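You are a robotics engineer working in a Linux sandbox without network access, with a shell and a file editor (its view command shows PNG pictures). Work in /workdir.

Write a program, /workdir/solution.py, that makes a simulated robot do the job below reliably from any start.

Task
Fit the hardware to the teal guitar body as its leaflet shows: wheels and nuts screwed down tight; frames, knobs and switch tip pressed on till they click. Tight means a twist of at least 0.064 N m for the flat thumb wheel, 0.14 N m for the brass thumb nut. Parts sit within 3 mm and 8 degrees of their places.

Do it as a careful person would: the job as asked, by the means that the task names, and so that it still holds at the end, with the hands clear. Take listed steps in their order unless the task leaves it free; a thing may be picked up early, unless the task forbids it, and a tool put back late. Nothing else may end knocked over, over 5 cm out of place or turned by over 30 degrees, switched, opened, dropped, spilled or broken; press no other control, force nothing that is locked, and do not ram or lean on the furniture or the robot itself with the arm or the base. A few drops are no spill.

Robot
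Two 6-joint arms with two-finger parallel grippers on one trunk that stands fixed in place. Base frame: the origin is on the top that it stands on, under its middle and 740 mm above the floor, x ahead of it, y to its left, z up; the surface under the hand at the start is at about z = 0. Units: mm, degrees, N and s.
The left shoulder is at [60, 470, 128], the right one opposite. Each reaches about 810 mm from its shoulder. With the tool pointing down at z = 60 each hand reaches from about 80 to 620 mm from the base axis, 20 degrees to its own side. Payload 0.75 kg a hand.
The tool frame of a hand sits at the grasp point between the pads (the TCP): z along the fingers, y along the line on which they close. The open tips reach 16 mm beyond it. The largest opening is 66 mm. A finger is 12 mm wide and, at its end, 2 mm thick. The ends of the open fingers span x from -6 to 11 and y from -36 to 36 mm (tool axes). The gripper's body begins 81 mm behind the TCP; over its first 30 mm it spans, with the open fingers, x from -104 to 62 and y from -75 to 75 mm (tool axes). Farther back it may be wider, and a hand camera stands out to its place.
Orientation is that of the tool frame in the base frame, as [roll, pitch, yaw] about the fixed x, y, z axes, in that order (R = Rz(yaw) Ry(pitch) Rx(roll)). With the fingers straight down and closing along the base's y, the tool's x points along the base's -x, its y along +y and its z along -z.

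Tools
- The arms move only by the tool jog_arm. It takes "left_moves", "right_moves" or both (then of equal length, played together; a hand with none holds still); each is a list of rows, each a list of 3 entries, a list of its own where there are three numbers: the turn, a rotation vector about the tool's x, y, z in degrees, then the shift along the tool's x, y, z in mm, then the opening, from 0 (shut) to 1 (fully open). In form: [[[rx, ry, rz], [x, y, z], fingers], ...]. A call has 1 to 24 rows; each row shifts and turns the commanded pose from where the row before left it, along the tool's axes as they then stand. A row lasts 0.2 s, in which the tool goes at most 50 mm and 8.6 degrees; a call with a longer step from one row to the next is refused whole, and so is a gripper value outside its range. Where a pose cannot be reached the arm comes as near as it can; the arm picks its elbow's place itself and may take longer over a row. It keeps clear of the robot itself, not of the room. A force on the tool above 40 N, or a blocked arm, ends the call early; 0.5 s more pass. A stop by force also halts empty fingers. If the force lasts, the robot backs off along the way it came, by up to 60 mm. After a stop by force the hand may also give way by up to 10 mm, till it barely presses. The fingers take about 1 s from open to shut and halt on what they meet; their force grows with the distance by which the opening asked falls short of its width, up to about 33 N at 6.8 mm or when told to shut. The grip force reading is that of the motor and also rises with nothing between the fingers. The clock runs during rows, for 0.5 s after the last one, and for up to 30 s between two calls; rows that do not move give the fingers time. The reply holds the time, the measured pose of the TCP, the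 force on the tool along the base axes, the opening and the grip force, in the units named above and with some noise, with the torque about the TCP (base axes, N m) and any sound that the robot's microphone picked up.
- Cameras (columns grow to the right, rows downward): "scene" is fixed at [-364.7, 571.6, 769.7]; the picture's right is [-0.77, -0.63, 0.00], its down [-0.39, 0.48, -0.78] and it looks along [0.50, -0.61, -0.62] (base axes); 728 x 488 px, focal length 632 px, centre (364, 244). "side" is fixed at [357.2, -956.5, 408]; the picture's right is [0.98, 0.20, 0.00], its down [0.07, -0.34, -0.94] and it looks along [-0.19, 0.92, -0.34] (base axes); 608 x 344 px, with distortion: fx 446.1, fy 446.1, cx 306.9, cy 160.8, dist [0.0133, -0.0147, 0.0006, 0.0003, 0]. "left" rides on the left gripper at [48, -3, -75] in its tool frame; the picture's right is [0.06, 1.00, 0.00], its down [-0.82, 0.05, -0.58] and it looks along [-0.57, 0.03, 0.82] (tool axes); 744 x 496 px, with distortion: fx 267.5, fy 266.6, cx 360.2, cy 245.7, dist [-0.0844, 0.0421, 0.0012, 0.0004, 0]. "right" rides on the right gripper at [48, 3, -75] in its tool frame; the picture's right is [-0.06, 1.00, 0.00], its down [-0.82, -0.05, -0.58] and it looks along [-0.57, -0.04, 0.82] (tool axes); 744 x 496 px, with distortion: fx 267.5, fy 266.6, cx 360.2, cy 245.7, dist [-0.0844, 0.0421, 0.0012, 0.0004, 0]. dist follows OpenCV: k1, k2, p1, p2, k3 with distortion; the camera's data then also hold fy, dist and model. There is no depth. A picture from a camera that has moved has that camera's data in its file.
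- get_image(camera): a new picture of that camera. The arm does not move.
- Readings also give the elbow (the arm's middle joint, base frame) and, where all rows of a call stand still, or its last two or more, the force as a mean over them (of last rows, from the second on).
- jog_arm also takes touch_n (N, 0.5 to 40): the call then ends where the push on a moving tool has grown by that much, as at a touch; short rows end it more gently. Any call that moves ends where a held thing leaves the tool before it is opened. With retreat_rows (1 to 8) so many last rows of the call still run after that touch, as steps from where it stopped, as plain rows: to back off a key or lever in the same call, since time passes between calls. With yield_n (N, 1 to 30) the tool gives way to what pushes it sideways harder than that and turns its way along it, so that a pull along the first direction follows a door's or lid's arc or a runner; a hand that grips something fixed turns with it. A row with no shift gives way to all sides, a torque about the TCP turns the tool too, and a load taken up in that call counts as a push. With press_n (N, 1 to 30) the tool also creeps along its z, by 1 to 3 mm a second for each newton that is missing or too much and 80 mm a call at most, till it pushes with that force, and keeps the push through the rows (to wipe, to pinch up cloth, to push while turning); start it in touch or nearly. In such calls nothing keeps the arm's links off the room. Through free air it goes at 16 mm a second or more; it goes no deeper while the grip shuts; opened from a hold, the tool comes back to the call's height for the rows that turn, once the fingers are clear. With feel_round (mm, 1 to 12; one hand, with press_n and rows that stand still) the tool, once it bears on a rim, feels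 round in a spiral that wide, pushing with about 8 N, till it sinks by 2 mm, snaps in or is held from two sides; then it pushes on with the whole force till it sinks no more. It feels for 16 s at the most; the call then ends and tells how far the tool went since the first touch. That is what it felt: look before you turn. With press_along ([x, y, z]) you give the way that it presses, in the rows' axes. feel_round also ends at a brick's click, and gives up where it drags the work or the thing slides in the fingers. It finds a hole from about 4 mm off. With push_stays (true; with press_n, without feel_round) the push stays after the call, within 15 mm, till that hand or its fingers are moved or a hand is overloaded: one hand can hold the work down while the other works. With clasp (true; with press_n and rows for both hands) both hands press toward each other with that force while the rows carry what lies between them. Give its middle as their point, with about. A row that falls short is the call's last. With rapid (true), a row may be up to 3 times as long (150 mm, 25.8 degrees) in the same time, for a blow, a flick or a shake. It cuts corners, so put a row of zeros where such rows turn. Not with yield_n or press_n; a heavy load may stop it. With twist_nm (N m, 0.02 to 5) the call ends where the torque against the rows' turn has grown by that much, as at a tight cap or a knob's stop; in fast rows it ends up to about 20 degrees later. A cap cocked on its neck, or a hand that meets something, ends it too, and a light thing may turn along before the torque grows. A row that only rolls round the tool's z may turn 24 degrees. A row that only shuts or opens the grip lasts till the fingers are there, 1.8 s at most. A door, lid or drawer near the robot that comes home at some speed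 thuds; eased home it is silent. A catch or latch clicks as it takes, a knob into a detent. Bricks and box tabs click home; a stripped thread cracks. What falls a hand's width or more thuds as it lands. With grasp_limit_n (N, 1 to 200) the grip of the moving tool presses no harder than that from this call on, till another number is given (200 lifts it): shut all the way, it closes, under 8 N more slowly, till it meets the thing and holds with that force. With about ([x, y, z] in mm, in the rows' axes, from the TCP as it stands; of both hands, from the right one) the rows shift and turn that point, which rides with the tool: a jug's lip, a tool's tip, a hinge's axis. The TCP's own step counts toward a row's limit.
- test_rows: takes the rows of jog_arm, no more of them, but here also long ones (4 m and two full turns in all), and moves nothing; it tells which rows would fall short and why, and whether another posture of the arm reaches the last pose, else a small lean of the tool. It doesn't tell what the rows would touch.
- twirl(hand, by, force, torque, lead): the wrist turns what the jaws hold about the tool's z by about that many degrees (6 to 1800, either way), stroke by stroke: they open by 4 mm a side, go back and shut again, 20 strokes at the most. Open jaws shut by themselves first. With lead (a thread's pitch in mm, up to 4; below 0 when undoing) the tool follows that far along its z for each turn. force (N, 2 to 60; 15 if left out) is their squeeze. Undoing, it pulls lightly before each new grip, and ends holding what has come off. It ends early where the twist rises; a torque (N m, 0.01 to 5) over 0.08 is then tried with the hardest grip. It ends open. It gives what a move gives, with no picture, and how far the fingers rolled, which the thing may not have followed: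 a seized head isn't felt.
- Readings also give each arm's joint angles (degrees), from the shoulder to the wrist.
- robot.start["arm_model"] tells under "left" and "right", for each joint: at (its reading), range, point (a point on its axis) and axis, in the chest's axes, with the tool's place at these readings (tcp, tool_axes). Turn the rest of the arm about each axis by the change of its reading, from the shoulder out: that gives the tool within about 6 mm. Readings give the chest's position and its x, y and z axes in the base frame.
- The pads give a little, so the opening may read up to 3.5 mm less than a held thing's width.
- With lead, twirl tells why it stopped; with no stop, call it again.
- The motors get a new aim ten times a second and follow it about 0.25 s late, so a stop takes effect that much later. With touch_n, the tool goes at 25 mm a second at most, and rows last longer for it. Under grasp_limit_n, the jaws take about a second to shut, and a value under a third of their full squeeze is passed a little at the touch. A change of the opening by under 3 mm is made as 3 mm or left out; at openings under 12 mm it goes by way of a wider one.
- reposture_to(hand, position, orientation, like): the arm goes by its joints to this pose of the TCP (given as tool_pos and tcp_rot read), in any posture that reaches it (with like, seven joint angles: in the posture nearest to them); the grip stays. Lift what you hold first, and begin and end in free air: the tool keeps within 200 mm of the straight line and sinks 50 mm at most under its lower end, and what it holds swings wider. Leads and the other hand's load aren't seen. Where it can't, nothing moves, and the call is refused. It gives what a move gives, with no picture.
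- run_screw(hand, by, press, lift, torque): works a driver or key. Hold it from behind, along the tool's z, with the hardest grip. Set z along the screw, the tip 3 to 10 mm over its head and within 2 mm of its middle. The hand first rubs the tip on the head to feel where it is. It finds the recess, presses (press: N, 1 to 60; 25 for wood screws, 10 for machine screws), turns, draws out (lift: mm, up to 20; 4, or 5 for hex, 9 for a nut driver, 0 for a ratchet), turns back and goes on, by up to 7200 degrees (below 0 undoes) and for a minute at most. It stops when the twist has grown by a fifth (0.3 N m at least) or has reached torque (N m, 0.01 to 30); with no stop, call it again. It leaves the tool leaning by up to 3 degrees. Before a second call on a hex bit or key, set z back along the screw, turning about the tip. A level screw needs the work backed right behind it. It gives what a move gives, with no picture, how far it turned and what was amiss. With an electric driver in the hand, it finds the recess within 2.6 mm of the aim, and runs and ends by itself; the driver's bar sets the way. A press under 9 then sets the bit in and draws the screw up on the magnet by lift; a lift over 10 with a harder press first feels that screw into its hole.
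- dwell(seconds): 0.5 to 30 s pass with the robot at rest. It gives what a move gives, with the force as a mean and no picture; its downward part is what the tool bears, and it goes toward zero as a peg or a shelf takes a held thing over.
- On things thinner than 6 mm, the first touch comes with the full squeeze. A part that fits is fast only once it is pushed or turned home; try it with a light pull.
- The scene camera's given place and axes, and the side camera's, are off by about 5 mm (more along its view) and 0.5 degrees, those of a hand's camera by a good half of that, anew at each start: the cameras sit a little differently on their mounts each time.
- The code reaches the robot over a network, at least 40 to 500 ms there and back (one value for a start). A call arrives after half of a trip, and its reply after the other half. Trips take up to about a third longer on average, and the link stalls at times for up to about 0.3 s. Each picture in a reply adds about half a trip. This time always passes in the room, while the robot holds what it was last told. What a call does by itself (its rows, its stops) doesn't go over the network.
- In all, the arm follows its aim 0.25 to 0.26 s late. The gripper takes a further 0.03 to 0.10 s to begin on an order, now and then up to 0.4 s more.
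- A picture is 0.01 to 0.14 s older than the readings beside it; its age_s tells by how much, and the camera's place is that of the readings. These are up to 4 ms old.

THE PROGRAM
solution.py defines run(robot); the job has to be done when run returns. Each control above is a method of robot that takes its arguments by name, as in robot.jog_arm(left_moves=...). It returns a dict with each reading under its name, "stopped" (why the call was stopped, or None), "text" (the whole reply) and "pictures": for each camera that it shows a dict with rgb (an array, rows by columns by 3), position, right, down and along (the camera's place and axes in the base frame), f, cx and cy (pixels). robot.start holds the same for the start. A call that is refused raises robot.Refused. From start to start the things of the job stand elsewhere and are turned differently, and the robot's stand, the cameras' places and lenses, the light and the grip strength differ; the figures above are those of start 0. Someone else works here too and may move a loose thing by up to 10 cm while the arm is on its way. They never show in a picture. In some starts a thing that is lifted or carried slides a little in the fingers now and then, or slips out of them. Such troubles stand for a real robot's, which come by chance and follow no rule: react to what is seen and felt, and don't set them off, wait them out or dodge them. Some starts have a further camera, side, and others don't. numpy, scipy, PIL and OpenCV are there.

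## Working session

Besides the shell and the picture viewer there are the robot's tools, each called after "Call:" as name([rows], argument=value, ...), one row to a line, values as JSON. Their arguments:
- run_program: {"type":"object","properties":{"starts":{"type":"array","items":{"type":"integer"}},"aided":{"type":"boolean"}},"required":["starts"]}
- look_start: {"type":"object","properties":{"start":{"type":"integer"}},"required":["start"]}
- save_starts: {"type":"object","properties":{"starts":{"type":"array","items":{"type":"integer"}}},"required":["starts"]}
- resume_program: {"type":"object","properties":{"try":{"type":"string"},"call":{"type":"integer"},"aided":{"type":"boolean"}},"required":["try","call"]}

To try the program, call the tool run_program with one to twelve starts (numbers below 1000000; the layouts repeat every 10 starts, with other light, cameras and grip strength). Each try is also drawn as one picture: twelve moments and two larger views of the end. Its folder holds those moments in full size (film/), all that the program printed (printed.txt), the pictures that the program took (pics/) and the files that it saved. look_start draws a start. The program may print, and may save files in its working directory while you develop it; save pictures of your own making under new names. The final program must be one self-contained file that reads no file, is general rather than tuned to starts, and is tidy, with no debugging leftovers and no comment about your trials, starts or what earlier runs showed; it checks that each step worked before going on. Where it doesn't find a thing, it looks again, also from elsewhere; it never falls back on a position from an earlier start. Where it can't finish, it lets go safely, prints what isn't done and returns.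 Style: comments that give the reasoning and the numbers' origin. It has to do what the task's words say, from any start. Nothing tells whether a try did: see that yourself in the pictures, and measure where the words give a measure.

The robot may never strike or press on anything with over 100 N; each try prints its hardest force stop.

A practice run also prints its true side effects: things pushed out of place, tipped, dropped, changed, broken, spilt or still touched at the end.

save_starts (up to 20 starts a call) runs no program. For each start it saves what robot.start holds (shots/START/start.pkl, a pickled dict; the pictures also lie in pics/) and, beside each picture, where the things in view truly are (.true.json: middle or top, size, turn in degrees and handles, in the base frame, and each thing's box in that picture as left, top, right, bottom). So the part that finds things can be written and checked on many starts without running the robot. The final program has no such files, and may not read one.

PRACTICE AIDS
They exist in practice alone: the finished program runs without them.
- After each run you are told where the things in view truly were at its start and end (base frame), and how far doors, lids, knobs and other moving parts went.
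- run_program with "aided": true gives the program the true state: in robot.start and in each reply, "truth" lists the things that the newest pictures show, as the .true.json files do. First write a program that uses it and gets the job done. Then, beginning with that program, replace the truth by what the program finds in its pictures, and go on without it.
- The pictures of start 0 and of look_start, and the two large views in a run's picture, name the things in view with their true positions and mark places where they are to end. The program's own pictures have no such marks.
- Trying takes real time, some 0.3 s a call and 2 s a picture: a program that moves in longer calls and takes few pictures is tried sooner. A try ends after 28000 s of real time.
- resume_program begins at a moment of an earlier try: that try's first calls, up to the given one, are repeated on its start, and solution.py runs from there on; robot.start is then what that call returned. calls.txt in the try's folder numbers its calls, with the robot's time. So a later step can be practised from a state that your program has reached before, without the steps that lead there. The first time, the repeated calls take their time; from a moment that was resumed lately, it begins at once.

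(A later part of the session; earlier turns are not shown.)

```bash
cd /workdir && cat tmp/t52.py; echo ------; cat tmp/t53.py; echo ------; cat tmp/ld.py; echo -----; cat tmp/sub.py; echo ----; cat dev/drop.py; echo ----; cat dev/harness.py; cat tmp/t5.py
```

```text
exec(open('tmp/ld.py').read())
def seekset(run,n):
    B,cal=pickle.load(open(f'runs/{run}/cal.pkl','rb')); arms={}
    for side,off,m in cal: a=arms[side]=Arm(FakeRobot(2),side,[]); a.offsets=off; a.mount=m
    K=[k for k in pickle.load(open(f'runs/{run}/kept.pkl','rb')) if k['tag']=='seek' and k['n']==n]
    return [picof(k) for k in K],B,arms
CASES=[('030_start130',1805,BLACK_KNOB,(145,-141),8),('030_start133',1027,THUMB_NUT,(314,-411),18),('030_start133',1643,BLACK_KNOB,(508,-333),-147),
('030_start133',1945,GOLD_KNOB,(83,-159),-80),('030_start135',1604,BLACK_KNOB,(209,-261),-148),('030_start136',1634,BLACK_KNOB,(328,-283),-140)]
if __name__=='__main__':
  ims=[]
  for run,n,kind,at,yaw in CASES:
    P,B,arms=seekset(run,n); best=None
    for y in range(0,360,15):
      for dx,dy in grid((10,10),(10,10)):
        T=standing(at[0]+dx,at[1]+dy,0,y*DEG)@lying(kind); r=appraise(P,kind.shape,T)
        if best is None or r[1]>best[1]: best=r
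    T,s,fits=best; print(run,kind.name,fmt(T),round(s/kind.clarity,2),[round(f.support,2) for _,f in fits],colour_gap(kind,fits))
    m=Mosaic(P); c=m.matches(kind.shape,lying(kind),2*np.pi,lambda at: np.ones(len(at),bool),40)
    print('   ',[(i,fmt(x)) for i,x in enumerate(c) if norm(middle(kind,x)-middle(kind,T))<15])
    for p,f in fits: ims.append(cv2.resize(overlay(p,[(kind.shape,f.pose)],'',3),(280,280)))
    ims+=[ims[0]*0]*(4-len(fits))
  mont(ims[:24],6)
------
exec(open('tmp/t52.py').read().split("if __name__")[0])
import inspect
TR=[(142.4,-150.2,-170.1),(304,-410.4,17.2),(497.2,-332.9,25.5),(72.7,-165.9,100.6),(209.3,-270,-148.5),(320.4,-284.9,40.3)]
src=open('src/7_find.py').read().split('def shown')[0]
for (run,n,kind,at,yaw),tr in zip(CASES,TR):
    P,B,arms=seekset(run,n); T=pose((turn(2,tr[2]*DEG)@lying(kind))[:3,:3],(tr[0],tr[1],kind.width/2)); out=[]
    b=Bench(list(arms.values()),B); terrain=b.terrain(racks=False); allowed=terrain.offers(0)
    m=Mosaic(P)
    for f in (0.5,0.6,0.7,0.8):
        g=dict(globals()); exec(src.replace("height = np.percentile(points[:, 2], 60)",f"height = {f*kind.width}").replace("else 9)","else 99)"),g)
        c=g['Mosaic'].matches(m,kind.shape,lying(kind),2*np.pi,lambda at: terrain.at(allowed,at),30)
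        out.append(f'{f}: '+' '.join('%d(%.0f,%.0f)'%(i,norm(middle(kind,x)-middle(kind,T)),wrap(heading(x)-heading(T))/DEG) for i,x in enumerate(c) if norm(middle(kind,x)-middle(kind,T))<12))
    print(run,kind.name,' | '.join(out))
------
import pickle,glob,sys,time,os
os.chdir('/workdir')
for f in sorted(glob.glob('src/[0-9]*.py')): exec(compile(open(f).read(),f,'exec'))
exec(open('dev/harness.py').read())
class FakeRobot:
    def __init__(s,n=0): s.start=pickle.load(open(f'shots/{n}/start.pkl','rb'))
def log(run): return pickle.load(open(glob.glob(f'runs/{run}*/log.pkl')[0],'rb'))
def kept(run): return pickle.load(open(glob.glob(f'runs/{run}*/kept.pkl')[0],'rb'))
def picof(k):
    p=Picture(k['data'],k['camera']);f=k['free'];p.free=(255*(f if f.ndim==2 else np.unpackbits(f).reshape(p.free.shape))).astype(np.uint8);p.tool=k['tool'];p.q=k['q'];return p
def mont(ims, cols, name='tmp/a.png'):
    h=max(i.shape[0] for i in ims); ww=max(i.shape[1] for i in ims)
    M=np.zeros(((len(ims)+cols-1)//cols*h,cols*ww,3),np.uint8)
    for k,i in enumerate(ims): M[k//cols*h:k//cols*h+i.shape[0],k%cols*ww:k%cols*ww+i.shape[1]]=i
    cv2.imwrite(name,M)
FakeRobot.dwell=lambda s,**k:s.start
FakeRobot.get_image=lambda s,**k:s.start
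SCANS=['017_start0']+[f'018_start{n}' for n in (11,2,13,4,15,6,17,8,19)]
def scanset(run):
    """pictures re-located with the final calibration, body, truth"""
    import json
    B,cal=pickle.load(open(glob.glob(f'runs/{run}*/cal.pkl')[0],'rb')); arms={}
    n=int(run.split('start')[1])
    for side,off,m in cal: a=arms[side]=Arm(FakeRobot(n%20),side,[]); a.offsets=off; a.mount=m
    P=[];T={}
    for k in kept(run):
        for t in k['truth'] or []: T[(t['name'],tuple(t['centre']))]=t
        if k['tag']=='scene': continue
        p=picof(k); p.side=k['side']; p.tag=k['tag']; arms[p.side].locate(p); P.append(p)
    return P,B,list(T.values()),arms
-----
import os; os.chdir('/workdir')
def sub(p,*pairs):
    s=open(p).read()
    for a,b in zip(pairs[::2],pairs[1::2]):
        if isinstance(a,tuple):
            i=s.index(a[0]); j=s.index(a[1],i) if a[1] else len(s); s=s[:i]+b+s[j:]
        else:
            assert a in s,a; s=s.replace(a,b)
    open(p,'w').write(s)
----
# recovery test: every step's part is let fall once on the way up
def main(robot):
    job = Job(robot); dropped = set(); align = job.align
    seed = int(abs(robot.start['right_tool_pos'][0]) * 10 + abs(robot.start['left_force'][0]) * 10)
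    def dropping(step):
        i = STEPS.index(step)
        if i not in dropped and i not in (2, 4, 8, 13, 15):
            dropped.add(i); arm = job.arm; h = (0, 70)[(seed + i) % 2]
            if h and arm.reaches(shift(z=h) @ arm.tool): arm.move(shift(z=h) @ arm.tool)
            arm.set_fingers(job.span + 8); arm.set_fingers(0); arm.look()
            note('DROP', 30 + h, fmt(arm.tool), truth_of(step.kind, arm.tool))
            raise Trouble('dropped')
        return align(step)
    job.align = dropping
    try:
        job.persist(job.survey, 3)
        job.persist(lambda: job.bench.find_parts(job.scan()), 3)
        for step in STEPS:
            try: job.persist(lambda: job.mount(step), 6)
            except Trouble as t:
                note('FAILED', t); print('failed', STEPS.index(step), t)
                job.persist(job.withdraw, 3)
                job.bench.done.append(step); job.placed, job.thread, job.lost = False, None, None
        job.persist(job.withdraw, 3)
    finally:
        if job.bench: pickle.dump((job.bench.body, [(a.side, a.offsets, a.mount) for a in job.arms]), open('cal.pkl', 'wb'))
run = dev(main)
----


# ================================================================ DEV ONLY
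import pickle, time, traceback, os
np.set_printoptions(precision=2, suppress=True, linewidth=220)
class Spy:
    def __init__(s, robot):
        s._r = robot; s.start = robot.start; s.Refused = robot.Refused; s.log = []; s.n = 0; s.truth = {}; s.notes = open('notes.txt', 'w')
        s.take(robot.start)
    def take(s, r):
        s.last_truth = r.get('truth')
    def __getattr__(s, name):
        f = getattr(s._r, name)
        def g(**k):
            t = time.time()
            try: r = f(**k)
            except s.Refused as e:
                s.n += 1; note('REFUSED', name, e); raise
            s.n += 1
            if name == 'get_image': s.take(r)
            s.log.append((s.n, name, k, {a: b for a, b in r.items() if a != 'pictures'} if isinstance(r, dict) else r))
            if name != 'get_image' and 'every row is in reach' not in r['text']:
                txt = r['text'] if isinstance(r, dict) else str(r)
                ex = [l for l in txt.split('\n') if l and not l.startswith(('left_', 'right_', 'chest', 'clock', 'stops so far')) and 'joints allow' not in l]
                if ex or r.get('stopped'): note('  <', name if name != 'jog_arm' else '', *(f'{a}={np.round(b, 2) if a != "hand" else b}' for a, b in k.items() if not a.endswith('moves')), short(' | '.join(ex) or str(r.get('stopped'))))
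            return r
        return g
SPY = None
def short(t):
    for a, b in (('; the commanded pose is now the measured one', ' [cmd=meas]'), ("; the commanded pose now lies on the row's line, as far along as the tool got", ' [cmd on line]'), ('stopped in row', 'row'), (' (right hand)', ''), (' (left hand)', ''), ('tool went since the first touch', 'went'), ('the force on the tool changed by as much as was asked', 'touch'), ('the torque grew by the amount asked', 'twist'), ('it sank and bears again, or is held from two sides', 'sank')): t = t.replace(a, b)
    return t[:400]
def note(*a):
    print(f'[{SPY.n}]' if SPY else '', *a, file=SPY.notes if SPY else None, flush=True)
def fmt(T):
    return '(%.1f %.1f %.1f|%.1f %.1f %.1f)' % (*T[:3, 3], *Rotation.from_matrix(T[:3, :3]).as_euler('xyz', degrees=True))
def fv(T):
    v = to_vector(T); return '(%.2f %.2f %.2f|%.2f %.2f %.2f)' % (*v[:3], *(v[3:] / DEG))
def overlay(picture, items, name, zoom=2, crop=None):
    im = (255 * (picture.lens['rgb'] / 255.) ** .7).astype(np.uint8)[:, :, ::-1]
    im = cv2.resize(im, None, fx=zoom, fy=zoom, interpolation=cv2.INTER_CUBIC)
    for k, (shape, T) in enumerate(items):
        pts, _ = visible_edges(picture, shape, T, [it for j, it in enumerate(items) if j != k and hasattr(it[0], 'hides')])
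        for u, v in (picture.pixels(apply(T, pts)) + .5) * zoom - .5:
            cv2.circle(im, (int(u * 8), int(v * 8)), 6, [(0, 0, 255), (255, 0, 255), (0, 255, 0), (255, 128, 0)][k % 4], -1, cv2.LINE_AA, 3)
    if crop: im = im[crop[1] * zoom:crop[3] * zoom, crop[0] * zoom:crop[2] * zoom]
    cv2.putText(im, str(name), (4, 16), 0, .55, (0, 255, 255), 1)
    if name: cv2.imwrite(f'o_{SPY.n if SPY else 0:04d}_{name}.jpg', im, [1, 88])
    return im
KEPT = []
def keep(picture, tag='', **extra):
    KEPT.append(dict(n=SPY.n, tag=tag, data=picture.lens, camera=picture.camera, tool=getattr(picture, 'tool', None), q=getattr(picture, 'q', None), free=np.packbits(picture.free > 0), truth=SPY.last_truth, **extra))
def dev(main):
    def run(robot):
        global SPY
        SPY = Spy(robot); t = time.time(); c = time.process_time()
        try: main(SPY)
        except Exception: note(traceback.format_exc()); print(traceback.format_exc()[-700:])
        finally:
            note('real %.0f cpu %.0f' % (time.time() - t, time.process_time() - c))
            pickle.dump(SPY.log, open('log.pkl', 'wb')); pickle.dump(KEPT, open('kept.pkl', 'wb'))
    return run

def crop(p, items, at, name, size=360, **extra):
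    keep(p, name, **extra); r = max(75, 1.25 * np.abs(p.pixels(apply(items[0][1], corner_points(items[0][0]))) - p.pixels(np.array([at]))).max()) if items else 110
    uv = p.pixels(np.array([at]))[0]; z = size / 2 / r
    M = np.array([[z, 0, z * (r - uv[0])], [0, z, z * (r - uv[1])]])
    im = cv2.warpAffine((255 * (p.lens['rgb'] / 255) ** .7).astype(np.uint8)[:, :, ::-1], M, (size, size), flags=cv2.INTER_CUBIC)
    for k, (shape, T) in enumerate(items[:2]):
        pts, _ = visible_edges(p, shape, T, [it for j, it in enumerate(items) if j != k])
        for u, v in p.pixels(apply(T, pts)) @ M[:, :2].T + M[:, 2]: cv2.circle(im, (int(u * 8), int(v * 8)), 6, [(0, 0, 255), (255, 0, 255)][k], -1, cv2.LINE_AA, 3)
    cv2.putText(im, f'{SPY.n} {name}', (3, 14), 0, .5, (0, 255, 255), 1); cv2.imwrite(f'c_{SPY.n:04d}.jpg', im, [1, 90])
def truth_of(kind, T=None):
    ts = [t for t in SPY.log[-1][3].get('truth') or SPY.last_truth or [] if kind.name.split()[-1] == t['name'].split()[-1]]
    if T is not None: ts = sorted(ts, key=lambda t: norm(np.array(t['centre'][:2]) - T[:2, 3]))[:1]
    return ' '.join(f"T{t['centre'][:2]} yaw {t['yaw']} tilt {t['tilt']} z {t['foot_top_z']}" for t in ts)
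exec(open('tmp/ld.py').read())
LOG=[]
def note(*a): LOG.append(' '.join(map(str,a)))
def one(run):
    cv2.setNumThreads(1); LOG.clear()
    P,B,T,arms=scanset(run); t=time.time(); b=Bench(list(arms.values()),B)
    b.find_card([p for p in P if p.tag=='card']); P=[p for p in P if p.tag=='scan']
    b.find_parts(P); s=f'{run} {time.time()-t:.0f}s card {fmt(b.card)} missing {[k.name for k in KINDS if b.missing(k)]}'
    for p in b.loose:
        tt=min(T,key=lambda t:norm(np.array(t['centre'][:2])-p.pose[:2,3])); d=p.pose[:3,3]-(*tt['centre'][:2],tt['foot_top_z'][0])
        if p.kind is SWITCH_TIP: s+=f'\n    tip {fmt(p.pose)} '+' '.join(l[-15:-2]+';' for l in LOG if 'tip' in l); tip=p
        elif not all(w in tt['name'] for w in p.kind.name.split()) or norm(d[:2])>12 or abs(d[2])>3.5: s+=f'\n    ?? {p.kind.name} {tt["name"]} {d}'
    s+=' racks '+' '.join(fmt(T) for T in b.racks.values())+' '.join(l[-7:] for l in LOG if 'rack' in l)
    pickle.dump((b.card,[(p.kind.name,p.pose) for p in b.loose],list(b.racks.values())),open(f'tmp/bench_{run}.pkl','wb')); open(f'tmp/cand_{run}.txt','w').write('\n'.join(LOG))
    im=np.zeros((260,260,3),np.uint8)
    if not b.missing(SWITCH_TIP):
        p=appraise(P,TIP,tip.pose)[2][0][0]; s+=' rss %d'%(__import__('resource').getrusage(0).ru_maxrss/1024); u,v=p.pixels(tip.pose[None,:3,3])[0].astype(int); big=np.pad(overlay(p,[(TIP,tip.pose)],'',3),((130,130),(130,130),(0,0))); im=big[3*v:3*v+260,3*u:3*u+260]
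    return s,im
if __name__=='__main__':
    from multiprocessing import Pool
    R=Pool(2).map(one,SCANS); print('\n'.join(r[0] for r in R)); mont([r[1] for r in R],5)
```

```bash
cd /workdir && cat src/1_base.py src/3_models.py
```

```text
"""Fit the hardware to the guitar body, in the order of its leaflet.

Units are mm, N and radians; poses are 4x4 matrices in the base frame.
"""
import re
from collections import namedtuple
from copy import copy
from functools import cached_property, lru_cache
from itertools import product

import cv2
import numpy as np
from scipy.interpolate import CubicSpline
from scipy.spatial.transform import Rotation

DEG = np.pi / 180
inv = np.linalg.inv
norm = np.linalg.norm


# ---------------------------------------------------------------- poses

def pose(rotation=None, position=(0, 0, 0)):
    T = np.eye(4)
    if rotation is not None:
        T[:3, :3] = rotation
    T[:3, 3] = position
    return T


def shift(x=0.0, y=0.0, z=0.0):
    return pose(None, (x, y, z))


def turn(axis, angle):
    """Rotation about the x, y or z axis (0, 1, 2)."""
    i, j = (axis + 1) % 3, (axis + 2) % 3
    T = np.eye(4)
    T[i, i] = T[j, j] = np.cos(angle)
    T[j, i] = np.sin(angle)
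    T[i, j] = -T[j, i]
    return T


def from_vector(v):
    """Pose from a shift and a rotation vector."""
    return pose(cv2.Rodrigues(np.array(v[3:], float))[0], v[:3])


def to_vector(T):
    return np.r_[T[:3, 3], Rotation.from_matrix(T[:3, :3]).as_rotvec()]


def apply(T, points):
    return np.asarray(points, float) @ T[:3, :3].T + T[:3, 3]


def wrap(angle, period=2 * np.pi):
    return (angle + period / 2) % period - period / 2


def heading(T):
    return np.arctan2(T[1, 0], T[0, 0])


def lean(T):
    """Angle between a pose's z axis and straight up."""
    return np.arccos(np.clip(T[2, 2], -1, 1))


def standing(x, y, z, yaw=0.0):
    return shift(x, y, z) @ turn(2, yaw)


DOWN = turn(1, np.pi)   # fingers down, closing along y, camera on the robot's side


# ---------------------------------------------------------------- the guitar
# All sizes were measured from hand-camera pictures.  The body's frame has its origin on the
# top face in the middle of the bridge cavity, y toward the neck and x toward the switch side.

BODY_HEIGHT = 42.0
OUTLINE = [
    (-34.6, 185.3), (-36.2, 184.3), (-39, 177.2), (-43, 163.8), (-47, 156.2), (-54.8, 160.3),
    (-58.9, 168.2), (-63.6, 177.8), (-72.9, 189.7), (-100.9, 187.7), (-112.8, 175.1),
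    (-117.9, 159.4), (-120.8, 138.4), (-117.4, 107.8), (-109.3, 86.2), (-105.9, 63),
    (-114.9, 36.9), (-129.1, 18.5), (-143.9, -7.4), (-152.2, -38.1), (-153.2, -61.2),
    (-152.1, -83.5), (-146.9, -116.1), (-131, -141.1), (-109.9, -157.2), (-83, -170.8),
    (-57.2, -169.1), (-42.7, -162.2), (-9.6, -146), (17.6, -144), (37.9, -150.5),
    (70.4, -164.4), (88.9, -170), (108.3, -165.6), (123.6, -151.7), (134.6, -139.8),
    (148.2, -112.5), (149.8, -88.4), (148.4, -63.8), (146.6, -34.9), (129.4, 16.6),
    (118.6, 32.6), (101.8, 60.8), (101.3, 89), (111.3, 110.2), (121, 130.7), (125.9, 161.9),
    (119.9, 192.9), (109.8, 214.8), (100.1, 222.8), (81.6, 224), (69.7, 214.5), (64.7, 201.1),
    (62.2, 191.3), (56.2, 177.1), (53, 174.6), (44.2, 178.4), (36.8, 185.8), (34.6, 187.9)]
NECK_POCKET = [(27.3, 186), (27.3, 127.8), (-27.3, 127.8), (-27.3, 186)]
NECK_CAVITY, BRIDGE_CAVITY = (0, 86), (0, 0)
CAVITY_DEPTH = 17.7
BRIDGE_POSTS = [(-37, -46), (37, -46)]
TAIL_STUDS = [(-41, -94), (41, -94)]
POTS = [(-90, 10), (-110, -36), (-107, -85), (-83, -130)]   # from the neck to the tail
GUARD_PINS = [(-68, 70), (-74, 134)]
SWITCH = (90, 156)

Post = namedtuple("Post", "base_radius shoulder radius top")
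BRIDGE_POST = Post(6.0, 4.5, 2.45, 23.2)
TAIL_STUD = Post(7.5, 3.6, 2.9, 24.4)
POT = Post(6.6, 2.5, 2.95, 12.2)
GUARD_PIN = Post(7.0, 7.5, 3.0, 13.3)
SWITCH_LEVER = Post(6.0, 7.5, 2.15, 18.6)


def body_outline(step):
    knots = np.r_[0, np.cumsum(norm(np.diff(OUTLINE, axis=0), axis=1))]
    curve, t = CubicSpline(knots, OUTLINE), np.arange(4, knots[-1] - 4, step)
    directions = curve(t, 1) / norm(curve(t, 1), axis=1)[:, None]
    return np.c_[curve(t), 0 * t], np.c_[directions, 0 * t]


def body_shape():
    marks = [body_outline(3.5), along_edges(NECK_POCKET, 0.0, 3.0, closed=False)]
    marks += [along_edges(rectangle(72, 40, at), 0.0, 3.0) for at in (NECK_CAVITY, BRIDGE_CAVITY)]
    solids = []
    for post, places in ((BRIDGE_POST, BRIDGE_POSTS), (TAIL_STUD, TAIL_STUDS), (POT, POTS),
                         (GUARD_PIN, GUARD_PINS), (SWITCH_LEVER, [SWITCH])):
        for at in places:
            # A base's wall mirrors the lacquer, so only its top rim makes a sure edge.
            if post is POT:
                a = np.arange(6) * np.pi / 3
                corners = at + post.base_radius * np.c_[np.cos(a), np.sin(a)]
                solids.append(Prism(corners, 0, post.shoulder, edges="top"))
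            else:
                solids.append(Cylinder(post.base_radius, 0, post.shoulder, at, edges="top"))
            solids.append(Cylinder(post.radius, post.shoulder, post.top - 0.6, at, edges="sides"))
    return Shape(solids, marks)


BODY = body_shape()


# ---------------------------------------------------------------- the parts
# A part's frame has its origin in the middle of its underside, z up and y along its length.

def washer_shape(radius, height, hole, edges="top foot sides"):
    return Shape([Cylinder(radius, 0, height, edges=edges)],
                 [along_circle(hole, height)], [along_circle(hole, 0)])


def plate_shape(corners, height, hole, holes, edges="top foot sides", marks=()):
    return Shape([Prism(corners, 0, height, edges)],
                 [along_circle(hole, height, at) for at in holes] + list(marks),
                 [along_circle(hole, 0, at) for at in holes])


def frame_shape():
    outer, inner, height = (47.2, 90), (39.6, 71.6), 9
    bars = [Prism(rectangle(3.8, 90, (side * 21.7, 0)), 0, height, "") for side in (-1, 1)]
    bars += [Prism(rectangle(47.2, 9.2, (0, side * 40.4)), 0, height, "") for side in (-1, 1)]
    return Shape(bars, [along_edges(rectangle(*size), z)
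                        for size in (outer, inner) for z in (0, height)])


POLES = Shape([Prism(rectangle(37.5, 69.6), 0, 34, "")],
              [along_circle(2.35, 34, (x, y)) for x in (-9, 9) for y in np.linspace(-25.4, 25.4, 6)])
PICKUP = Shape([Prism(rectangle(37.5, 69.6), 0, 34)], POLES.marks)
FRAME = frame_shape()
WHEEL = washer_shape(9.5, 6, 2.85)
NUT = washer_shape(9.5, 11.7, 3.2)
RING = washer_shape(17.4, 3, 6.45, "top")
BRIDGE = plate_shape(rectangle(13.7, 89.7), 11, 3.2, [(0, -37), (0, 37)])
TAILPIECE = plate_shape(rectangle(18.7, 103.7), 12, 3.7, [(0, -41), (0, 41)])
GUARD = plate_shape([(18.1, -50), (18.1, 50), (-10.9, 50), (-22.9, 35.7), (-13.1, -38), (-1.2, -50)],
                    3, 3.7, [(5.1, -30), (-0.9, 34)], "top")
KNOB = Shape([Cylinder(12.6, 0, 13), Cylinder(11, 13, 15.7, edges="top")], [], [along_circle(3.3, 0)])
TIP = Shape([Cylinder(6.3, 0, 16.5, edges="foot sides"),
             Cone(6.3, 16.5, 21, edges="top sides", top_radius=3.55)], [], [along_circle(2.3, 0)])

# width lies between the jaws and grip is the pads' height over the underside.  spins counts the
# turns about z that leave a part the same; a round one is tried in 24.  colour is what tint()
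# gives for it, clarity is the share of its edges that a close picture shows as a rule, and perch
# is its height over the board of its rack.
Kind = namedtuple("Kind", "name shape width length height grip spins colour clarity perch")
ROUND = 24
SILVER, BLACK, YELLOW = (0.4, 0.45), (-0.7, 0.45), (0.1, -0.6)
PICKGUARD = Kind("pickguard", GUARD, 36, 100, 3, 2, 1, SILVER, 0.95, 8)
BLACK_TAILPIECE = Kind("tailpiece", TAILPIECE, 18.7, 103.7, 12, 7.5, 2, BLACK, 0.85, 0)
SILVER_PICKUP = Kind("silver pickup", PICKUP, 37.5, 69.6, 34, 27, 2, SILVER, 0.7, 0)
BLACK_PICKUP = Kind("black pickup", PICKUP, 37.5, 69.6, 34, 27, 2, BLACK, 0.85, 0)
CREAM_FRAME = Kind("pickup frame", FRAME, 47.2, 90, 9, 8.5, 2, (-0.15, 0.05), 0.8, 0)
SILVER_BRIDGE = Kind("bridge", BRIDGE, 13.7, 89.7, 14, 7.5, 2, SILVER, 0.85, 0)
SWITCH_RING = Kind("switch ring", RING, 34.8, 34.8, 3, 3, ROUND, BLACK, 0.75, 8)
BLACK_KNOB = Kind("black knob", KNOB, 25.2, 25.2, 15.7, 7.5, ROUND, BLACK, 0.72, 0)
GOLD_KNOB = Kind("gold knob", KNOB, 25.2, 25.2, 15.7, 7.5, ROUND, YELLOW, 0.72, 0)
THUMB_WHEEL = Kind("thumb wheel", WHEEL, 19, 19, 6, 4.5, ROUND, SILVER, 0.85, 6)
THUMB_NUT = Kind("thumb nut", NUT, 19, 19, 11.7, 7, ROUND, YELLOW, 0.9, 0)
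SWITCH_TIP = Kind("switch tip", TIP, 12.6, 12.6, 21, 11, ROUND, (0.4, 0.25), 0.82, 0)
# Large things are sought first, as a small shape can match a piece of one.
KINDS = [PICKGUARD, BLACK_TAILPIECE, SILVER_PICKUP, BLACK_PICKUP, CREAM_FRAME, SILVER_BRIDGE,
         SWITCH_RING, BLACK_KNOB, GOLD_KNOB, THUMB_WHEEL, THUMB_NUT, SWITCH_TIP]

# A rack shows by its board.  That looks the same when turned round, so pegs are put at both ends.
BOARD = 6
WHEEL_RACK = Shape([Prism(rectangle(168, 105), 0, BOARD, "top")]
                   + [Cylinder(2.5, BOARD, 18, (x, y), "") for x in (-59, 0, 59) for y in (-27.5, 27.5)]
                   + [Cylinder(2.5, BOARD, 18, (x, 0), "") for x in (-57, 57)])
RING_RACK = Shape([Prism(rectangle(190, 52), 0, BOARD, "top"), Prism(rectangle(158, 16), BOARD, 13, "")])

# The leaflet's card has its origin in the middle of its foot and x up its face.
CARD_WIDTH, CARD_LENGTH, CARD_SLOPE = 420, 304, 60 * DEG
CARD = Shape([Prism(rectangle(CARD_LENGTH, CARD_WIDTH, (CARD_LENGTH / 2, 0)), -1, 0, "top")])


# ---------------------------------------------------------------- the leaflet's steps
# Heights are of a part's underside over the body's top: entry where it first meets its post or
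# cavity, rest where it stops without being pressed or turned, seat where it ends.

Step = namedtuple("Step", "kind at yaw entry rest seat finish")
ACROSS = np.pi / 2
STEPS = [
    Step(SILVER_PICKUP, NECK_CAVITY, ACROSS, 0, -CAVITY_DEPTH, -CAVITY_DEPTH, None),
    Step(BLACK_PICKUP, BRIDGE_CAVITY, ACROSS, 0, -CAVITY_DEPTH, -CAVITY_DEPTH, None),
    *[Step(CREAM_FRAME, at, ACROSS, 16.3, 1, 0, "press") for at in (NECK_CAVITY, BRIDGE_CAVITY)],
    *[Step(THUMB_WHEEL, at, 0, BRIDGE_POST.top, 7.5, 4.5, "screw") for at in BRIDGE_POSTS],
    Step(BLACK_TAILPIECE, (0, -94), ACROSS, TAIL_STUD.top, 3.6, 3.6, None),
    Step(SILVER_BRIDGE, (0, -46), ACROSS, BRIDGE_POST.top, 10.3, 10.3, None),
    *[Step(THUMB_NUT, at, 0, TAIL_STUD.top, 21.6, 15.6, "screw") for at in TAIL_STUDS],
    Step(SWITCH_RING, SWITCH, 0, SWITCH_LEVER.shoulder, 0, 0, None),
    Step(PICKGUARD, (-73.1, 100), 0, GUARD_PIN.top, 7.5, 7.5, None),
    Step(SWITCH_TIP, SWITCH, 0, SWITCH_LEVER.top, 8.3, 7.5, "press"),
    *[Step(BLACK_KNOB, at, 0, POT.top, 3.3, 2.5, "press") for at in POTS[2:]],
    *[Step(GOLD_KNOB, at, 0, POT.top, 3.3, 2.5, "press") for at in POTS[:2]]]
```

```bash
cd /workdir && cat src/5_arm.py
```

```text
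# ---------------------------------------------------------------- arms

# Link lengths and joint ranges are those of robot.start["arm_model"].  The first joint's range
# is narrower: test_rows reports the robot's own body in the way beyond 76 degrees.
UPPER_ARM, ELBOW_OFFSET, FOREARM, HAND = 300.0, 59.55, 300.0, 199.7
JOINT_AXES = (2, 1, 1, 0, 1, 0)
JOINT_RANGES = np.array([(-76, -104, 14, -175, 5, -175), (76, 70, 178, 175, 126, 175)]) * DEG
LINKS = [np.eye(4), np.eye(4), shift(ELBOW_OFFSET, 0, UPPER_ARM) @ turn(1, -np.pi / 2),
         shift(FOREARM), np.eye(4), np.eye(4)]
FLANGE = shift(HAND) @ turn(1, np.pi / 2)
# Friction lets each joint trail its aim by about this much (measured by turning back).
FRICTION = np.array([0.25, 0.5, 0.45, 0.15, 0.2, 0.2]) * DEG
# Motor torque for each radian that a joint trails its aim, in N mm (from the force readings).
STIFFNESS = np.array([43, 265, 227, 10.4, 37, 10.4]) * 1000
FULL_OPENING = 66.0
PAD = np.array([3.0, 0.0, 12.2])   # the middle of the fingertips' gripping faces, in tool axes
SAG = 2.0                          # a hand that is shaken loose settles this far below its aim


class Trouble(Exception):
    """A step did not work; the message says what was seen or felt."""

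    weight = 1   # how many attempts it uses up


class Stuck(Trouble):
    """All that the program knows has been tried, so that going on is of little use."""

    weight = 5


class NoWay(Trouble):
    """The hand cannot get to where it is wanted; nothing has moved."""


def between(A, B, count):
    """Poses on the straight way from A to B, without A."""
    spin = to_vector(inv(A) @ B)[3:]
    return [pose((A @ from_vector(np.r_[0, 0, 0, s * spin]))[:3, :3],
                 A[:3, 3] + s * (B[:3, 3] - A[:3, 3])) for s in np.arange(1, count + 1) / count]


class Arm:
    """One arm with its camera.

    The motors' readings are off from the true angles by offsets, which the Survey finds.
    Poses that go in and out of this class are true ones.  q holds the angles as read, and
    aim the angles of the commanded pose, which no reading tells and which is kept track of.
    """

    def __init__(self, robot, side, sounds):
        self.robot, self.side = robot, side
        self.sounds = sounds   # what the microphone has picked up, whichever arm moved
        start = robot.start
        self.shoulder = np.add(start["arm_model"][side]["point"][1], start["chest position"])
        self.offsets = np.zeros(6)
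        self.opening = FULL_OPENING
        self.take_readings(robot.dwell(seconds=0.5))
        self.aim = self.q
        self.mount = self.told_mount = inv(self.tool) @ Picture(self.snap()).told

    def frames(self, q):
        """The frames of the six joints, then the tool's."""
        frames = [shift(*self.shoulder)]
        for link, axis, angle in zip(LINKS, JOINT_AXES, q):
            frames.append(frames[-1] @ link @ turn(axis, angle))
        return frames[1:] + [frames[-1] @ FLANGE]

    def forward(self, q):
        return self.frames(q)[-1]

    def inverse(self, T):
        """Joint angles with the elbow up, for a pose or an array of poses.

        Beyond its reach the arm is stretched toward the pose, with the elbow out of its range.
        """
        x, y, z, tool = (T[..., :3, i] for i in range(4))
        wrist = tool - HAND * z - self.shoulder
        upper, bend = np.hypot(UPPER_ARM, ELBOW_OFFSET), np.arctan2(ELBOW_OFFSET, UPPER_ARM)
        d = np.clip(norm(wrist, axis=-1), 10, upper + FOREARM - 1e-6)
        at_shoulder = np.arccos((upper ** 2 + d ** 2 - FOREARM ** 2) / (2 * upper * d))
        at_elbow = np.arccos((upper ** 2 + FOREARM ** 2 - d ** 2) / (2 * upper * FOREARM))
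        q1 = np.arctan2(wrist[..., 1], wrist[..., 0])
        q2 = np.arctan2(norm(wrist[..., :2], axis=-1), wrist[..., 2]) - at_shoulder - bend
        q3 = np.pi - at_elbow + bend
        dip = q2 + q3 - np.pi / 2
        ahead = np.stack([np.cos(q1) * np.cos(dip), np.sin(q1) * np.cos(dip), -np.sin(dip)], -1)
        aside = np.stack([-np.sin(q1), np.cos(q1), 0 * q1], -1)
        under = np.cross(aside, ahead)
        return np.stack([q1, q2, q3, np.arctan2((aside * z).sum(-1), (under * z).sum(-1)),
                         np.arccos((ahead * z).sum(-1).clip(-1, 1)),
                         np.arctan2((ahead * y).sum(-1), -(ahead * x).sum(-1))], -1)

    def angles(self, T):
        """The readings at which the tool is truly at T."""
        return self.inverse(T) - self.offsets

    def reaches(self, T, margin=1 * DEG):
        q = self.angles(T)
        return np.all((q > JOINT_RANGES[0] + margin) & (q < JOINT_RANGES[1] - margin), axis=-1)

    @property
    def tool(self):
        return self.forward(self.q + self.offsets)

    def take_readings(self, reply):
        read = {key[len(self.side) + 1:]: value for key, value in reply.items()
                if key.startswith(self.side + "_")}
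        rotation = Rotation.from_euler("xyz", read["tcp_rot"], degrees=True).as_matrix()
        self.q = self.inverse(pose(rotation, read["tool_pos"]))
        self.width = read["width"]
        self.force = np.array(read.get("mean force", read["force"]))
        self.twist = -np.dot(read["moment"], rotation[:, 2])
        self.stopped = reply["stopped"]
        self.sounds += [str(reply["heard"])] if reply.get("heard") else []

    def rows(self, aims):
        """Rows that take the commanded pose from the first of these angles through the others."""
        poses = [self.forward(aim) for aim in aims]
        steps = [to_vector(inv(A) @ B) for A, B in zip(poses, poses[1:])]
        return [[list(s[3:] / DEG), list(s[:3]), self.opening / FULL_OPENING] for s in steps]

    def send(self, rows, aim, **options):
        """One call, which ends at aim unless it is stopped; a stop that was not asked for raises."""
        try:
            reply = self.robot.jog_arm(**{self.side + "_moves": rows}, **options)
        except self.robot.Refused as refusal:
            raise Trouble(f"a move was refused ({refusal})") from None
        self.take_readings(reply)
        self.aim = self.q if self.stopped else aim
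        if self.stopped and (set(options) <= {"about"} or "left the tool" in self.stopped):
            raise Trouble(self.stopped.split(";")[0])
        if "out of reach" in reply["text"]:
            self.reset()
            raise Trouble("the arm cannot get there")

    def reset(self):
        """Command the pose that the arm has, when it is no longer known what is commanded."""
        T = self.forward(self.q)
        orientation = Rotation.from_matrix(T[:3, :3]).as_euler("xyz", degrees=True)
        before = self.tool   #D
        try:
            self.take_readings(self.robot.reposture_to(
                hand=self.side, position=list(T[:3, 3]), orientation=list(orientation),
                like=list(np.insert(self.q / DEG, 2, 0))))
        except self.robot.Refused:
            self.send(self.rows([self.aim] * 9), self.aim, yield_n=1)
        note('reset', self.miss(before), self.force)   #D
        self.aim = self.q

    def split(self, a, b, pace):
        """Even steps from the angles a to b, of at most pace mm and 7.5 degrees at the tool."""
        rows = np.array([row[:2] for row in self.rows(np.linspace(a, b, 2 + int(np.abs(b - a).max() * 6)))])
        count = len(rows) * (norm(rows, axis=2) / (7.5, pace)).max()
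        return list(np.linspace(a, b, int(count) + 2)[1:])

    def play(self, aims, rest=1, pace=42.0):
        steps = [self.aim]
        for aim in aims:
            steps += self.split(steps[-1], aim, pace)
        steps += steps[-1:] * rest
        for first in range(0, len(steps) - 1, 24):
            piece = steps[first:first + 25]
            self.send(self.rows(piece), piece[-1])

    def follow(self, poses, touching=False, pace=42.0):
        """Go through the poses, with all joints turning evenly from one to the next.

        A joint that turns back stands still till its aim has crossed the friction, so the
        aim is put ahead of it; only by a part for small turns, or the arm hunts to and fro.
        """
        aims, q, lead = [], self.q, self.aim - self.q
        for goal in map(self.angles, poses):
            lead = np.clip(lead + 2 * (goal - q), -FRICTION, FRICTION)
            aims.append(goal + lead)
            q = goal
        self.play(aims, pace=pace)
        if not touching:
            # In free air no joint trails by more than its friction, which corrects the record.
            resting = np.clip(self.aim - self.q, -FRICTION, FRICTION)
            self.aim = self.q + np.where(np.abs(lead) < FRICTION, resting, lead)

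    def line(self, T, pace=20.0, start=None):
        start = self.tool if start is None else start
        return between(start, T, int(norm(T[:3, 3] - start[:3, 3]) / pace) + 1)

    def move(self, T, pace=20.0, touching=False):
        self.follow(self.line(T, pace), touching)

    def miss(self, T):
        """Where the fingertips are, from where they would be at T (base axes)."""
        return apply(self.tool, PAD) - apply(T, PAD)

    def ease(self, T, heights=(14, 7, 0), tolerance=(1.3, 1.3, 1.3), run_up=16):
        """Come down to T in steps.

        A joint at rest breaks loose with a jump of 0.2 to 0.4 degrees, so nudging to and fro
        is no use.  Steps in one direction keep the joints sliding, each makes up for the
        last one's miss, and a poor landing is tried again from above.
        """
        def check(height):
            if self.miss(T)[2] > height + 3 and self.force[2] > 8:
                raise Trouble("the hand met something on its way down")

        for height in heights:
            self.move(shift(z=height) @ T)
            check(height)
        for slack in (1, 1.25, 1.5):
            if norm(self.miss(T) / tolerance) < slack:
                break
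            self.follow([shift(z=run_up * h) @ T for h in (0.5, 1, 1, 0.67, 0.33, 0)])
            check(0)

    def levers(self, T):
        """How the fingertips move for a turn of each joint (one row for each)."""
        frames = np.array(self.frames(self.inverse(T)))
        return np.cross(frames[range(6), :3, JOINT_AXES], apply(T, PAD) - frames[:6, :3, 3])

    def push(self, T, force):
        """Bear straight down with this force on what holds the fingertips at about T.

        The joints are unequally soft, so a pose commanded straight below would also push
        sideways, hard enough to slide the guitar.  Here each joint gets just its own share.
        """
        lead = -force * self.levers(T)[:, 2] / STIFFNESS
        self.play([self.angles(shift(z=SAG) @ T) + lead + np.clip(lead, -FRICTION, FRICTION)], rest=3, pace=6)

    def relax(self):
        """Aim at where the arm is, so that it neither pushes nor springs when the fingers open."""
        self.play([self.angles(shift(z=SAG) @ self.tool)], pace=10)

    def tug(self):
        """Pull up too lightly to shift the guitar; whether the hand comes free."""
        start = self.tool
        for force in (4, 7):
            self.push(start, -force)
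            note('pull', force, self.miss(start), self.force)   #D
            if self.miss(start)[2] > 1.5:
                return True
            if self.force[2] < -6:
                break
        self.relax()
        return False

    def lower(self, T, depth):
        """Sink along the vertical through T, to depth below it or till the hand bears on something.

        Returns how far below T it got.
        """
        levers = self.levers(T)
        stiffness = inv(levers.T @ (levers / STIFFNESS[:, None]))
        step = np.clip(9 / norm(stiffness[:, 2]), 2.5, 7)   # makes about 9 N if it is blocked
        sunk = -self.miss(T)[2]
        while sunk < depth:
            before = sunk
            # Friction can swallow a step or a push, so they grow till the reading shows that the
            # hand bears.  Only then is it a push, which in free air would swing the hand aside.
            for steps in (1, 1.7, 2.4):
                self.move(shift(z=-before - steps * step) @ T, touching=True)
                if -self.miss(T)[2] > before + step / 2 or self.force[2] > 5:
                    break
            for force in (7, 10, 13):
                if -self.miss(T)[2] > before + step / 2 or (force > 7 and self.force[2] > 6.5):
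                    break
                self.push(self.tool, force)
            sunk = -self.miss(T)[2]
            note('    lower %.1f' % step, self.miss(T), self.force)   #D
            if sunk < before + 1.2 or norm(self.miss(T)[:2]) > 4:   # it rests, or it slides off something
                break
            if sunk > 2:
                T = shift(*self.miss(T)[:2]) @ T
        return sunk

    def feel(self):
        """Rub a held part round on the rim that it rests on, so that it finds the hole."""
        self.send(self.rows([self.aim] * 11), self.aim, press_n=5, feel_round=3,
                  press_along=list(-self.tool[2, :3]))
        if not self.stopped:    # a search that runs out leaves the command a centimetre off
            self.reset()

    def roll(self, angle, x, **options):
        """Turn about the line along the fingers that lies at this tool x; False if stopped."""
        count = int(abs(angle) * max(1 / (24 * DEG), abs(x) / 1.8)) + 1   # a quick roll may shift 2 mm a row
        rows = [[[0, 0, step / DEG], [0, 0, 0], self.opening / FULL_OPENING]
                for step in [angle / count] * count + [0]]
        aim = self.inverse(self.forward(self.aim) @ shift(x) @ turn(2, angle) @ shift(-x))
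        self.send(rows, aim, about=[x, 0, 0], **options)
        return not self.stopped

    def set_fingers(self, opening):
        self.opening = float(np.clip(opening, 0, FULL_OPENING))
        self.play([], rest=2 + int(abs(self.opening - self.width) / 12))

    def allows(self, T):
        """Whether the arm can come down to T, and a little farther, without meeting the robot itself."""
        over = shift(z=30) @ T
        way = [self.aim, *np.linspace(self.angles(shift(z=20) @ self.tool), self.angles(over), 12),
               self.angles(shift(z=-5) @ T)]
        try:
            text = self.robot.test_rows(**{self.side + "_moves": self.rows(way)})["text"]
        except self.robot.Refused:
            return False
        # The first rows only tell how close to the robot the hand is now.
        short = re.findall(r"\d+", text.split("(")[0])
        return "robot's" not in text or max(map(int, short), default=len(way)) < 4

    def snap(self):
        return self.robot.get_image(camera=self.side)["pictures"][self.side]

    def look(self):
        picture = Picture(self.snap())
        picture.arm, picture.q = self, self.inverse(picture.told @ inv(self.told_mount))
        self.locate(picture)
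        picture.mask_fingers(self.mount, self.width)
        return picture

    def locate(self, picture):
        picture.tool = self.forward(picture.q + self.offsets)
        picture.camera = picture.tool @ self.mount


class Survey:
    """The body's pose and both arms' joint offsets, from all pictures of the body so far."""

    # Doubts before any picture: the body lies level on its mat; the readings are some degrees off.
    BODY_DOUBT = [100, 100, 1.0, 0.05 * DEG, 0.05 * DEG, 1]
    OFFSET_DOUBT = [1.5 * DEG] * 6
    # What constant offsets leave unexplained in a picture's pose.
    SCATTER = np.diag(np.square([0.3] * 3 + [0.1 * DEG] * 3))

    def __init__(self, arms, body):
        self.arms, self.body, self.sights = arms, body, []

    def add(self, arm, picture, found):
        """Take in a fit of the body, made with the body as its pivot."""
        weight = inv(inv(found.information + 1e-6 * np.eye(6)) + self.SCATTER)
        self.sights.append((arm, picture.q, arm.mount @ inv(picture.camera) @ found.pose, weight))
        for _ in range(2):
            self.improve()

    def improve(self):
        level = standing(*self.body[:2, 3], BODY_HEIGHT, heading(self.body))
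        normal = np.diag(1 / np.r_[self.BODY_DOUBT, self.OFFSET_DOUBT * len(self.arms)] ** 2)
        gradient = normal @ np.concatenate([to_vector(inv(level) @ self.body)]
                                           + [arm.offsets for arm in self.arms])
        to_body = inv(self.body)
        for arm, q, seen, weight in self.sights:
            frames = to_body @ np.array(arm.frames(q + arm.offsets))
            axes, first = frames[range(6), :3, JOINT_AXES], 6 + 6 * self.arms.index(arm)
            J = np.zeros((6, len(normal)))
            J[:, :6] = -np.eye(6)
            J[:, first:first + 6] = np.c_[np.cross(frames[:6, :3, 3], axes), axes].T
            normal += J.T @ weight @ J
            gradient += J.T @ weight @ to_vector(frames[6] @ seen)
        step = -np.linalg.solve(normal, gradient).reshape(-1, 6)
        self.body = self.body @ from_vector(step[0])
        for arm, change in zip(self.arms, step[1:]):
            arm.offsets = arm.offsets + change
```

```bash
cd /workdir && cp -r src old/src_ctx13 && grep -n "^def search" -A32 src/4_vision.py && grep -n "def window" -A14 src/4_vision.py && grep -n "^def fit" -A50 src/4_vision.py
```

```text
214:def search(pictures, shape, poses, offsets, blur=1.0, keep=3):
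215-    """The best distinct placements among the poses shifted by the offsets (base axes)."""
216-    fields = [cv2.GaussianBlur(picture.edge_field, (0, 0), blur) for picture in pictures]
217-    found = []
218-    for T in poses:
219-        score = np.zeros(len(offsets))
220-        for picture, field in zip(pictures, fields):
221-            points, directions = shape.contour(apply(inv(T), picture.camera[:3, 3]))
222-            every = max(1, len(points) // 70)
223-            to_camera = inv(picture.camera) @ T
224-            seen = apply(to_camera, points[::every])
225-            _, n = picture.across(seen, directions[::every] @ to_camera[:3, :3].T)
226-            uv = picture.project(seen[None] + (offsets @ picture.camera[:3, :3])[:, None])
227-            wanted = np.c_[n[:, 0] ** 2 - n[:, 1] ** 2, 2 * n[:, 0] * n[:, 1]]
228-            score += (lookup(field, uv) * wanted).sum(2).mean(1)
229-        for _ in range(keep):
230-            best = score.argmax()
231-            found.append((score[best], shift(*offsets[best]) @ T))
232-            score[norm(offsets - offsets[best], axis=1) < 3] = -1
233-    chosen = []
234-    for _, T in sorted(found, key=lambda f: -f[0]):
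235-        steps = [to_vector(inv(other) @ T) for other in chosen]
236-        if all(norm(s[:3]) > 2.5 or norm(s[3:]) > 8 * DEG for s in steps):
237-            chosen.append(T)
238-        if len(chosen) == keep:
239-            break
240-    return chosen
241-
242-
243-class Fingers:
244-    """Both fingers' edges, as a shape in the tool's axes."""
245-
246-    def __init__(self, width):
--
272:def search_body(picture):
273-    """The body's rough pose: its outline has teal on the inside and none outside."""
274-    teal = cv2.GaussianBlur((tealness(*cv2.split(picture.soft)) - 0.4) * (picture.free > 0), (0, 0), 2)
275-    floor = np.c_[grid((480, 4), (480, 4)), np.full(241 * 241, BODY_HEIGHT)] + (330, 0, 0)
276-    seen = apply(inv(picture.camera), floor)
277-    plan = (lookup(teal, picture.project(seen)) * (seen[:, 2] > 30)).reshape(241, 241)
278-    found = []
279-    for yaw in np.arange(-40, 41, 2.5) * DEG:
280-        ring = apply(turn(2, yaw), body_outline(6.0)[0])[:, 1::-1] / 4 + 70
281-        inside = cv2.fillPoly(np.zeros((141, 141), np.float32), [ring.round().astype(np.int32)], 1)
282-        pattern = 2 * inside - cv2.dilate(inside, np.ones((13, 13)))
283-        score = cv2.filter2D(plan.astype(np.float32), -1, pattern, borderType=cv2.BORDER_CONSTANT)
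284-        found.append((score.max(), standing(*floor[score.argmax()], yaw)))
285-    return max(found, key=lambda f: f[0])[1]
58:    def window(self, points, margin=40):
59-        """The piece of the picture round some points, which is quicker to work on than the whole."""
60-        uv, lens = self.pixels(points), self.lens
61-        left, top = (uv.min(0) - margin).clip(0).astype(int)
62-        right, bottom = (uv.max(0) + margin).astype(int)
63-        area = np.s_[top:bottom, left:right]
64-        piece = Picture(dict(lens, rgb=lens["rgb"][area], cx=lens["cx"] - left, cy=lens["cy"] - top),
65-                        self.camera)
66-        piece.grain, piece.free = self.grain, self.free[area]
67-        return piece
68-
69-    def project(self, points):
70-        """Pixels of points given in the camera's axes."""
71-        lens = self.lens
72-        x, y = (points[..., i] / np.maximum(points[..., 2], 1e-3) for i in (0, 1))
173:def fit(pictures, shape, start, spread, others=(), reaches=(4, 3, 2, 1.5), pivot=None, prior=None):
174-    """Move a shape from the pose start till its edges lie on the edges in the pictures.
175-
176-    spread is the doubt (3 shifts, 3 turns) in the pose prior, in the axes of pivot.  Support
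177-    is the share of the shape's visible edge points that found an edge within a pixel.
178-    """
179-    prior = start if prior is None else prior
180-    pivot = prior if pivot is None else pivot
181-    T, weights = start, 1 / np.asarray(spread, float) ** 2
182-    for reach in reaches:
183-        jacobians, misses, trusts = [np.zeros((0, 6))], [np.zeros(0)], [np.zeros(0)]
184-        for picture in pictures:
185-            points, directions = visible_edges(picture, shape, T, others)
186-            to_camera = inv(picture.camera) @ T
187-            seen = apply(to_camera, points)
188-            uv, normals = picture.across(seen, directions @ to_camera[:3, :3].T)
189-            miss, contrast = picture.find_edges(uv, normals, reach)
190-            axes = (inv(picture.camera) @ pivot)[:3, :3].T
191-            rate = np.stack([((picture.project(seen + 0.01 * a) - uv) * normals).sum(1)
192-                             for a in axes], 1) / 0.01
193-            jacobians.append(np.c_[rate, np.cross(apply(inv(pivot) @ T, points), rate)])
194-            misses.append(miss)
195-            trusts.append((contrast > EDGE_MIN) * contrast / (contrast + 0.04))
196-        J, miss, trust = np.vstack(jacobians), np.concatenate(misses), np.concatenate(trusts)
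197-        moved, step = to_vector(inv(pivot) @ T @ inv(prior) @ pivot), np.zeros(6)
198-        for _ in range(4):
199-            # Neighbouring points err alike, so each counts as good to 1 px only.
200-            w = trust / (1 + ((miss - J @ step) / (0.35 * reach)) ** 2)
201-            information = J.T @ (w[:, None] * J)
202-            step = np.linalg.solve(information + np.diag(weights), J.T @ (w * miss) - weights * moved)
203-        T = pivot @ from_vector(step) @ inv(pivot) @ T
204-    hits = (trust > 0) & (np.abs(miss - J @ step) < 1.0)
205-    return Fit(T, hits.sum() / max(len(hits), 1), len(hits), information)
206-
207-
208-def grid(*ranges):
209-    """All combinations of steps, from (half width, step) for each axis."""
210-    axes = [np.arange(-int(half / step), int(half / step) + 1) * step for half, step in ranges]
211-    return np.stack(np.meshgrid(*axes, indexing="ij"), -1).reshape(-1, len(axes))
212-
213-
214-def search(pictures, shape, poses, offsets, blur=1.0, keep=3):
215-    """The best distinct placements among the poses shifted by the offsets (base axes)."""
216-    fields = [cv2.GaussianBlur(picture.edge_field, (0, 0), blur) for picture in pictures]
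217-    found = []
218-    for T in poses:
219-        score = np.zeros(len(offsets))
220-        for picture, field in zip(pictures, fields):
221-            points, directions = shape.contour(apply(inv(T), picture.camera[:3, 3]))
222-            every = max(1, len(points) // 70)
223-            to_camera = inv(picture.camera) @ T
```

```bash
cd /workdir && time python3 tmp/t53.py
```

```text
030_start130 black knob 0.5: 6(6,73) | 0.6: 2(1,4) 3(3,-176) | 0.7: 2(1,4) 3(3,-176) | 0.8: 2(1,4) 3(1,-176)
030_start133 thumb nut 0.5: 4(3,-79) 5(3,102) 22(7,87) 23(7,-94) | 0.6: 4(3,102) 5(3,-79) 18(7,87) 19(7,-94) | 0.7: 7(3,102) 9(3,-79) 17(6,-94) | 0.8: 3(3,102) 4(3,-79)
030_start133 black knob 0.5: 0(4,-109) 1(5,71) 2(7,-81) 4(6,99) | 0.6: 0(5,71) 1(4,-109) 3(7,-81) 5(6,99) | 0.7: 0(5,71) 1(4,-95) 4(7,-81) 5(7,99) | 0.8: 0(2,2) 3(1,-178)
030_start133 gold knob 0.5: 0(2,-4) 1(3,176) | 0.6: 0(2,-4) 1(2,176) | 0.7: 0(2,176) 1(1,-4) | 0.8: 0(2,176) 1(1,-4)
030_start135 black knob 0.5: 0(1,-4) 1(2,176) | 0.6: 0(1,-4) 1(2,176) | 0.7: 0(1,-4) 1(2,176) | 0.8: 0(1,-4) 1(2,176)
030_start136 black knob 0.5: 1(1,1) 4(1,-179) | 0.6: 0(0,1) 2(1,-179) | 0.7: 0(2,1) 1(1,-179) | 0.8: 0(2,1) 1(1,-179)
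real	0m9.633s
user	0m10.615s
sys	0m1.429s
```

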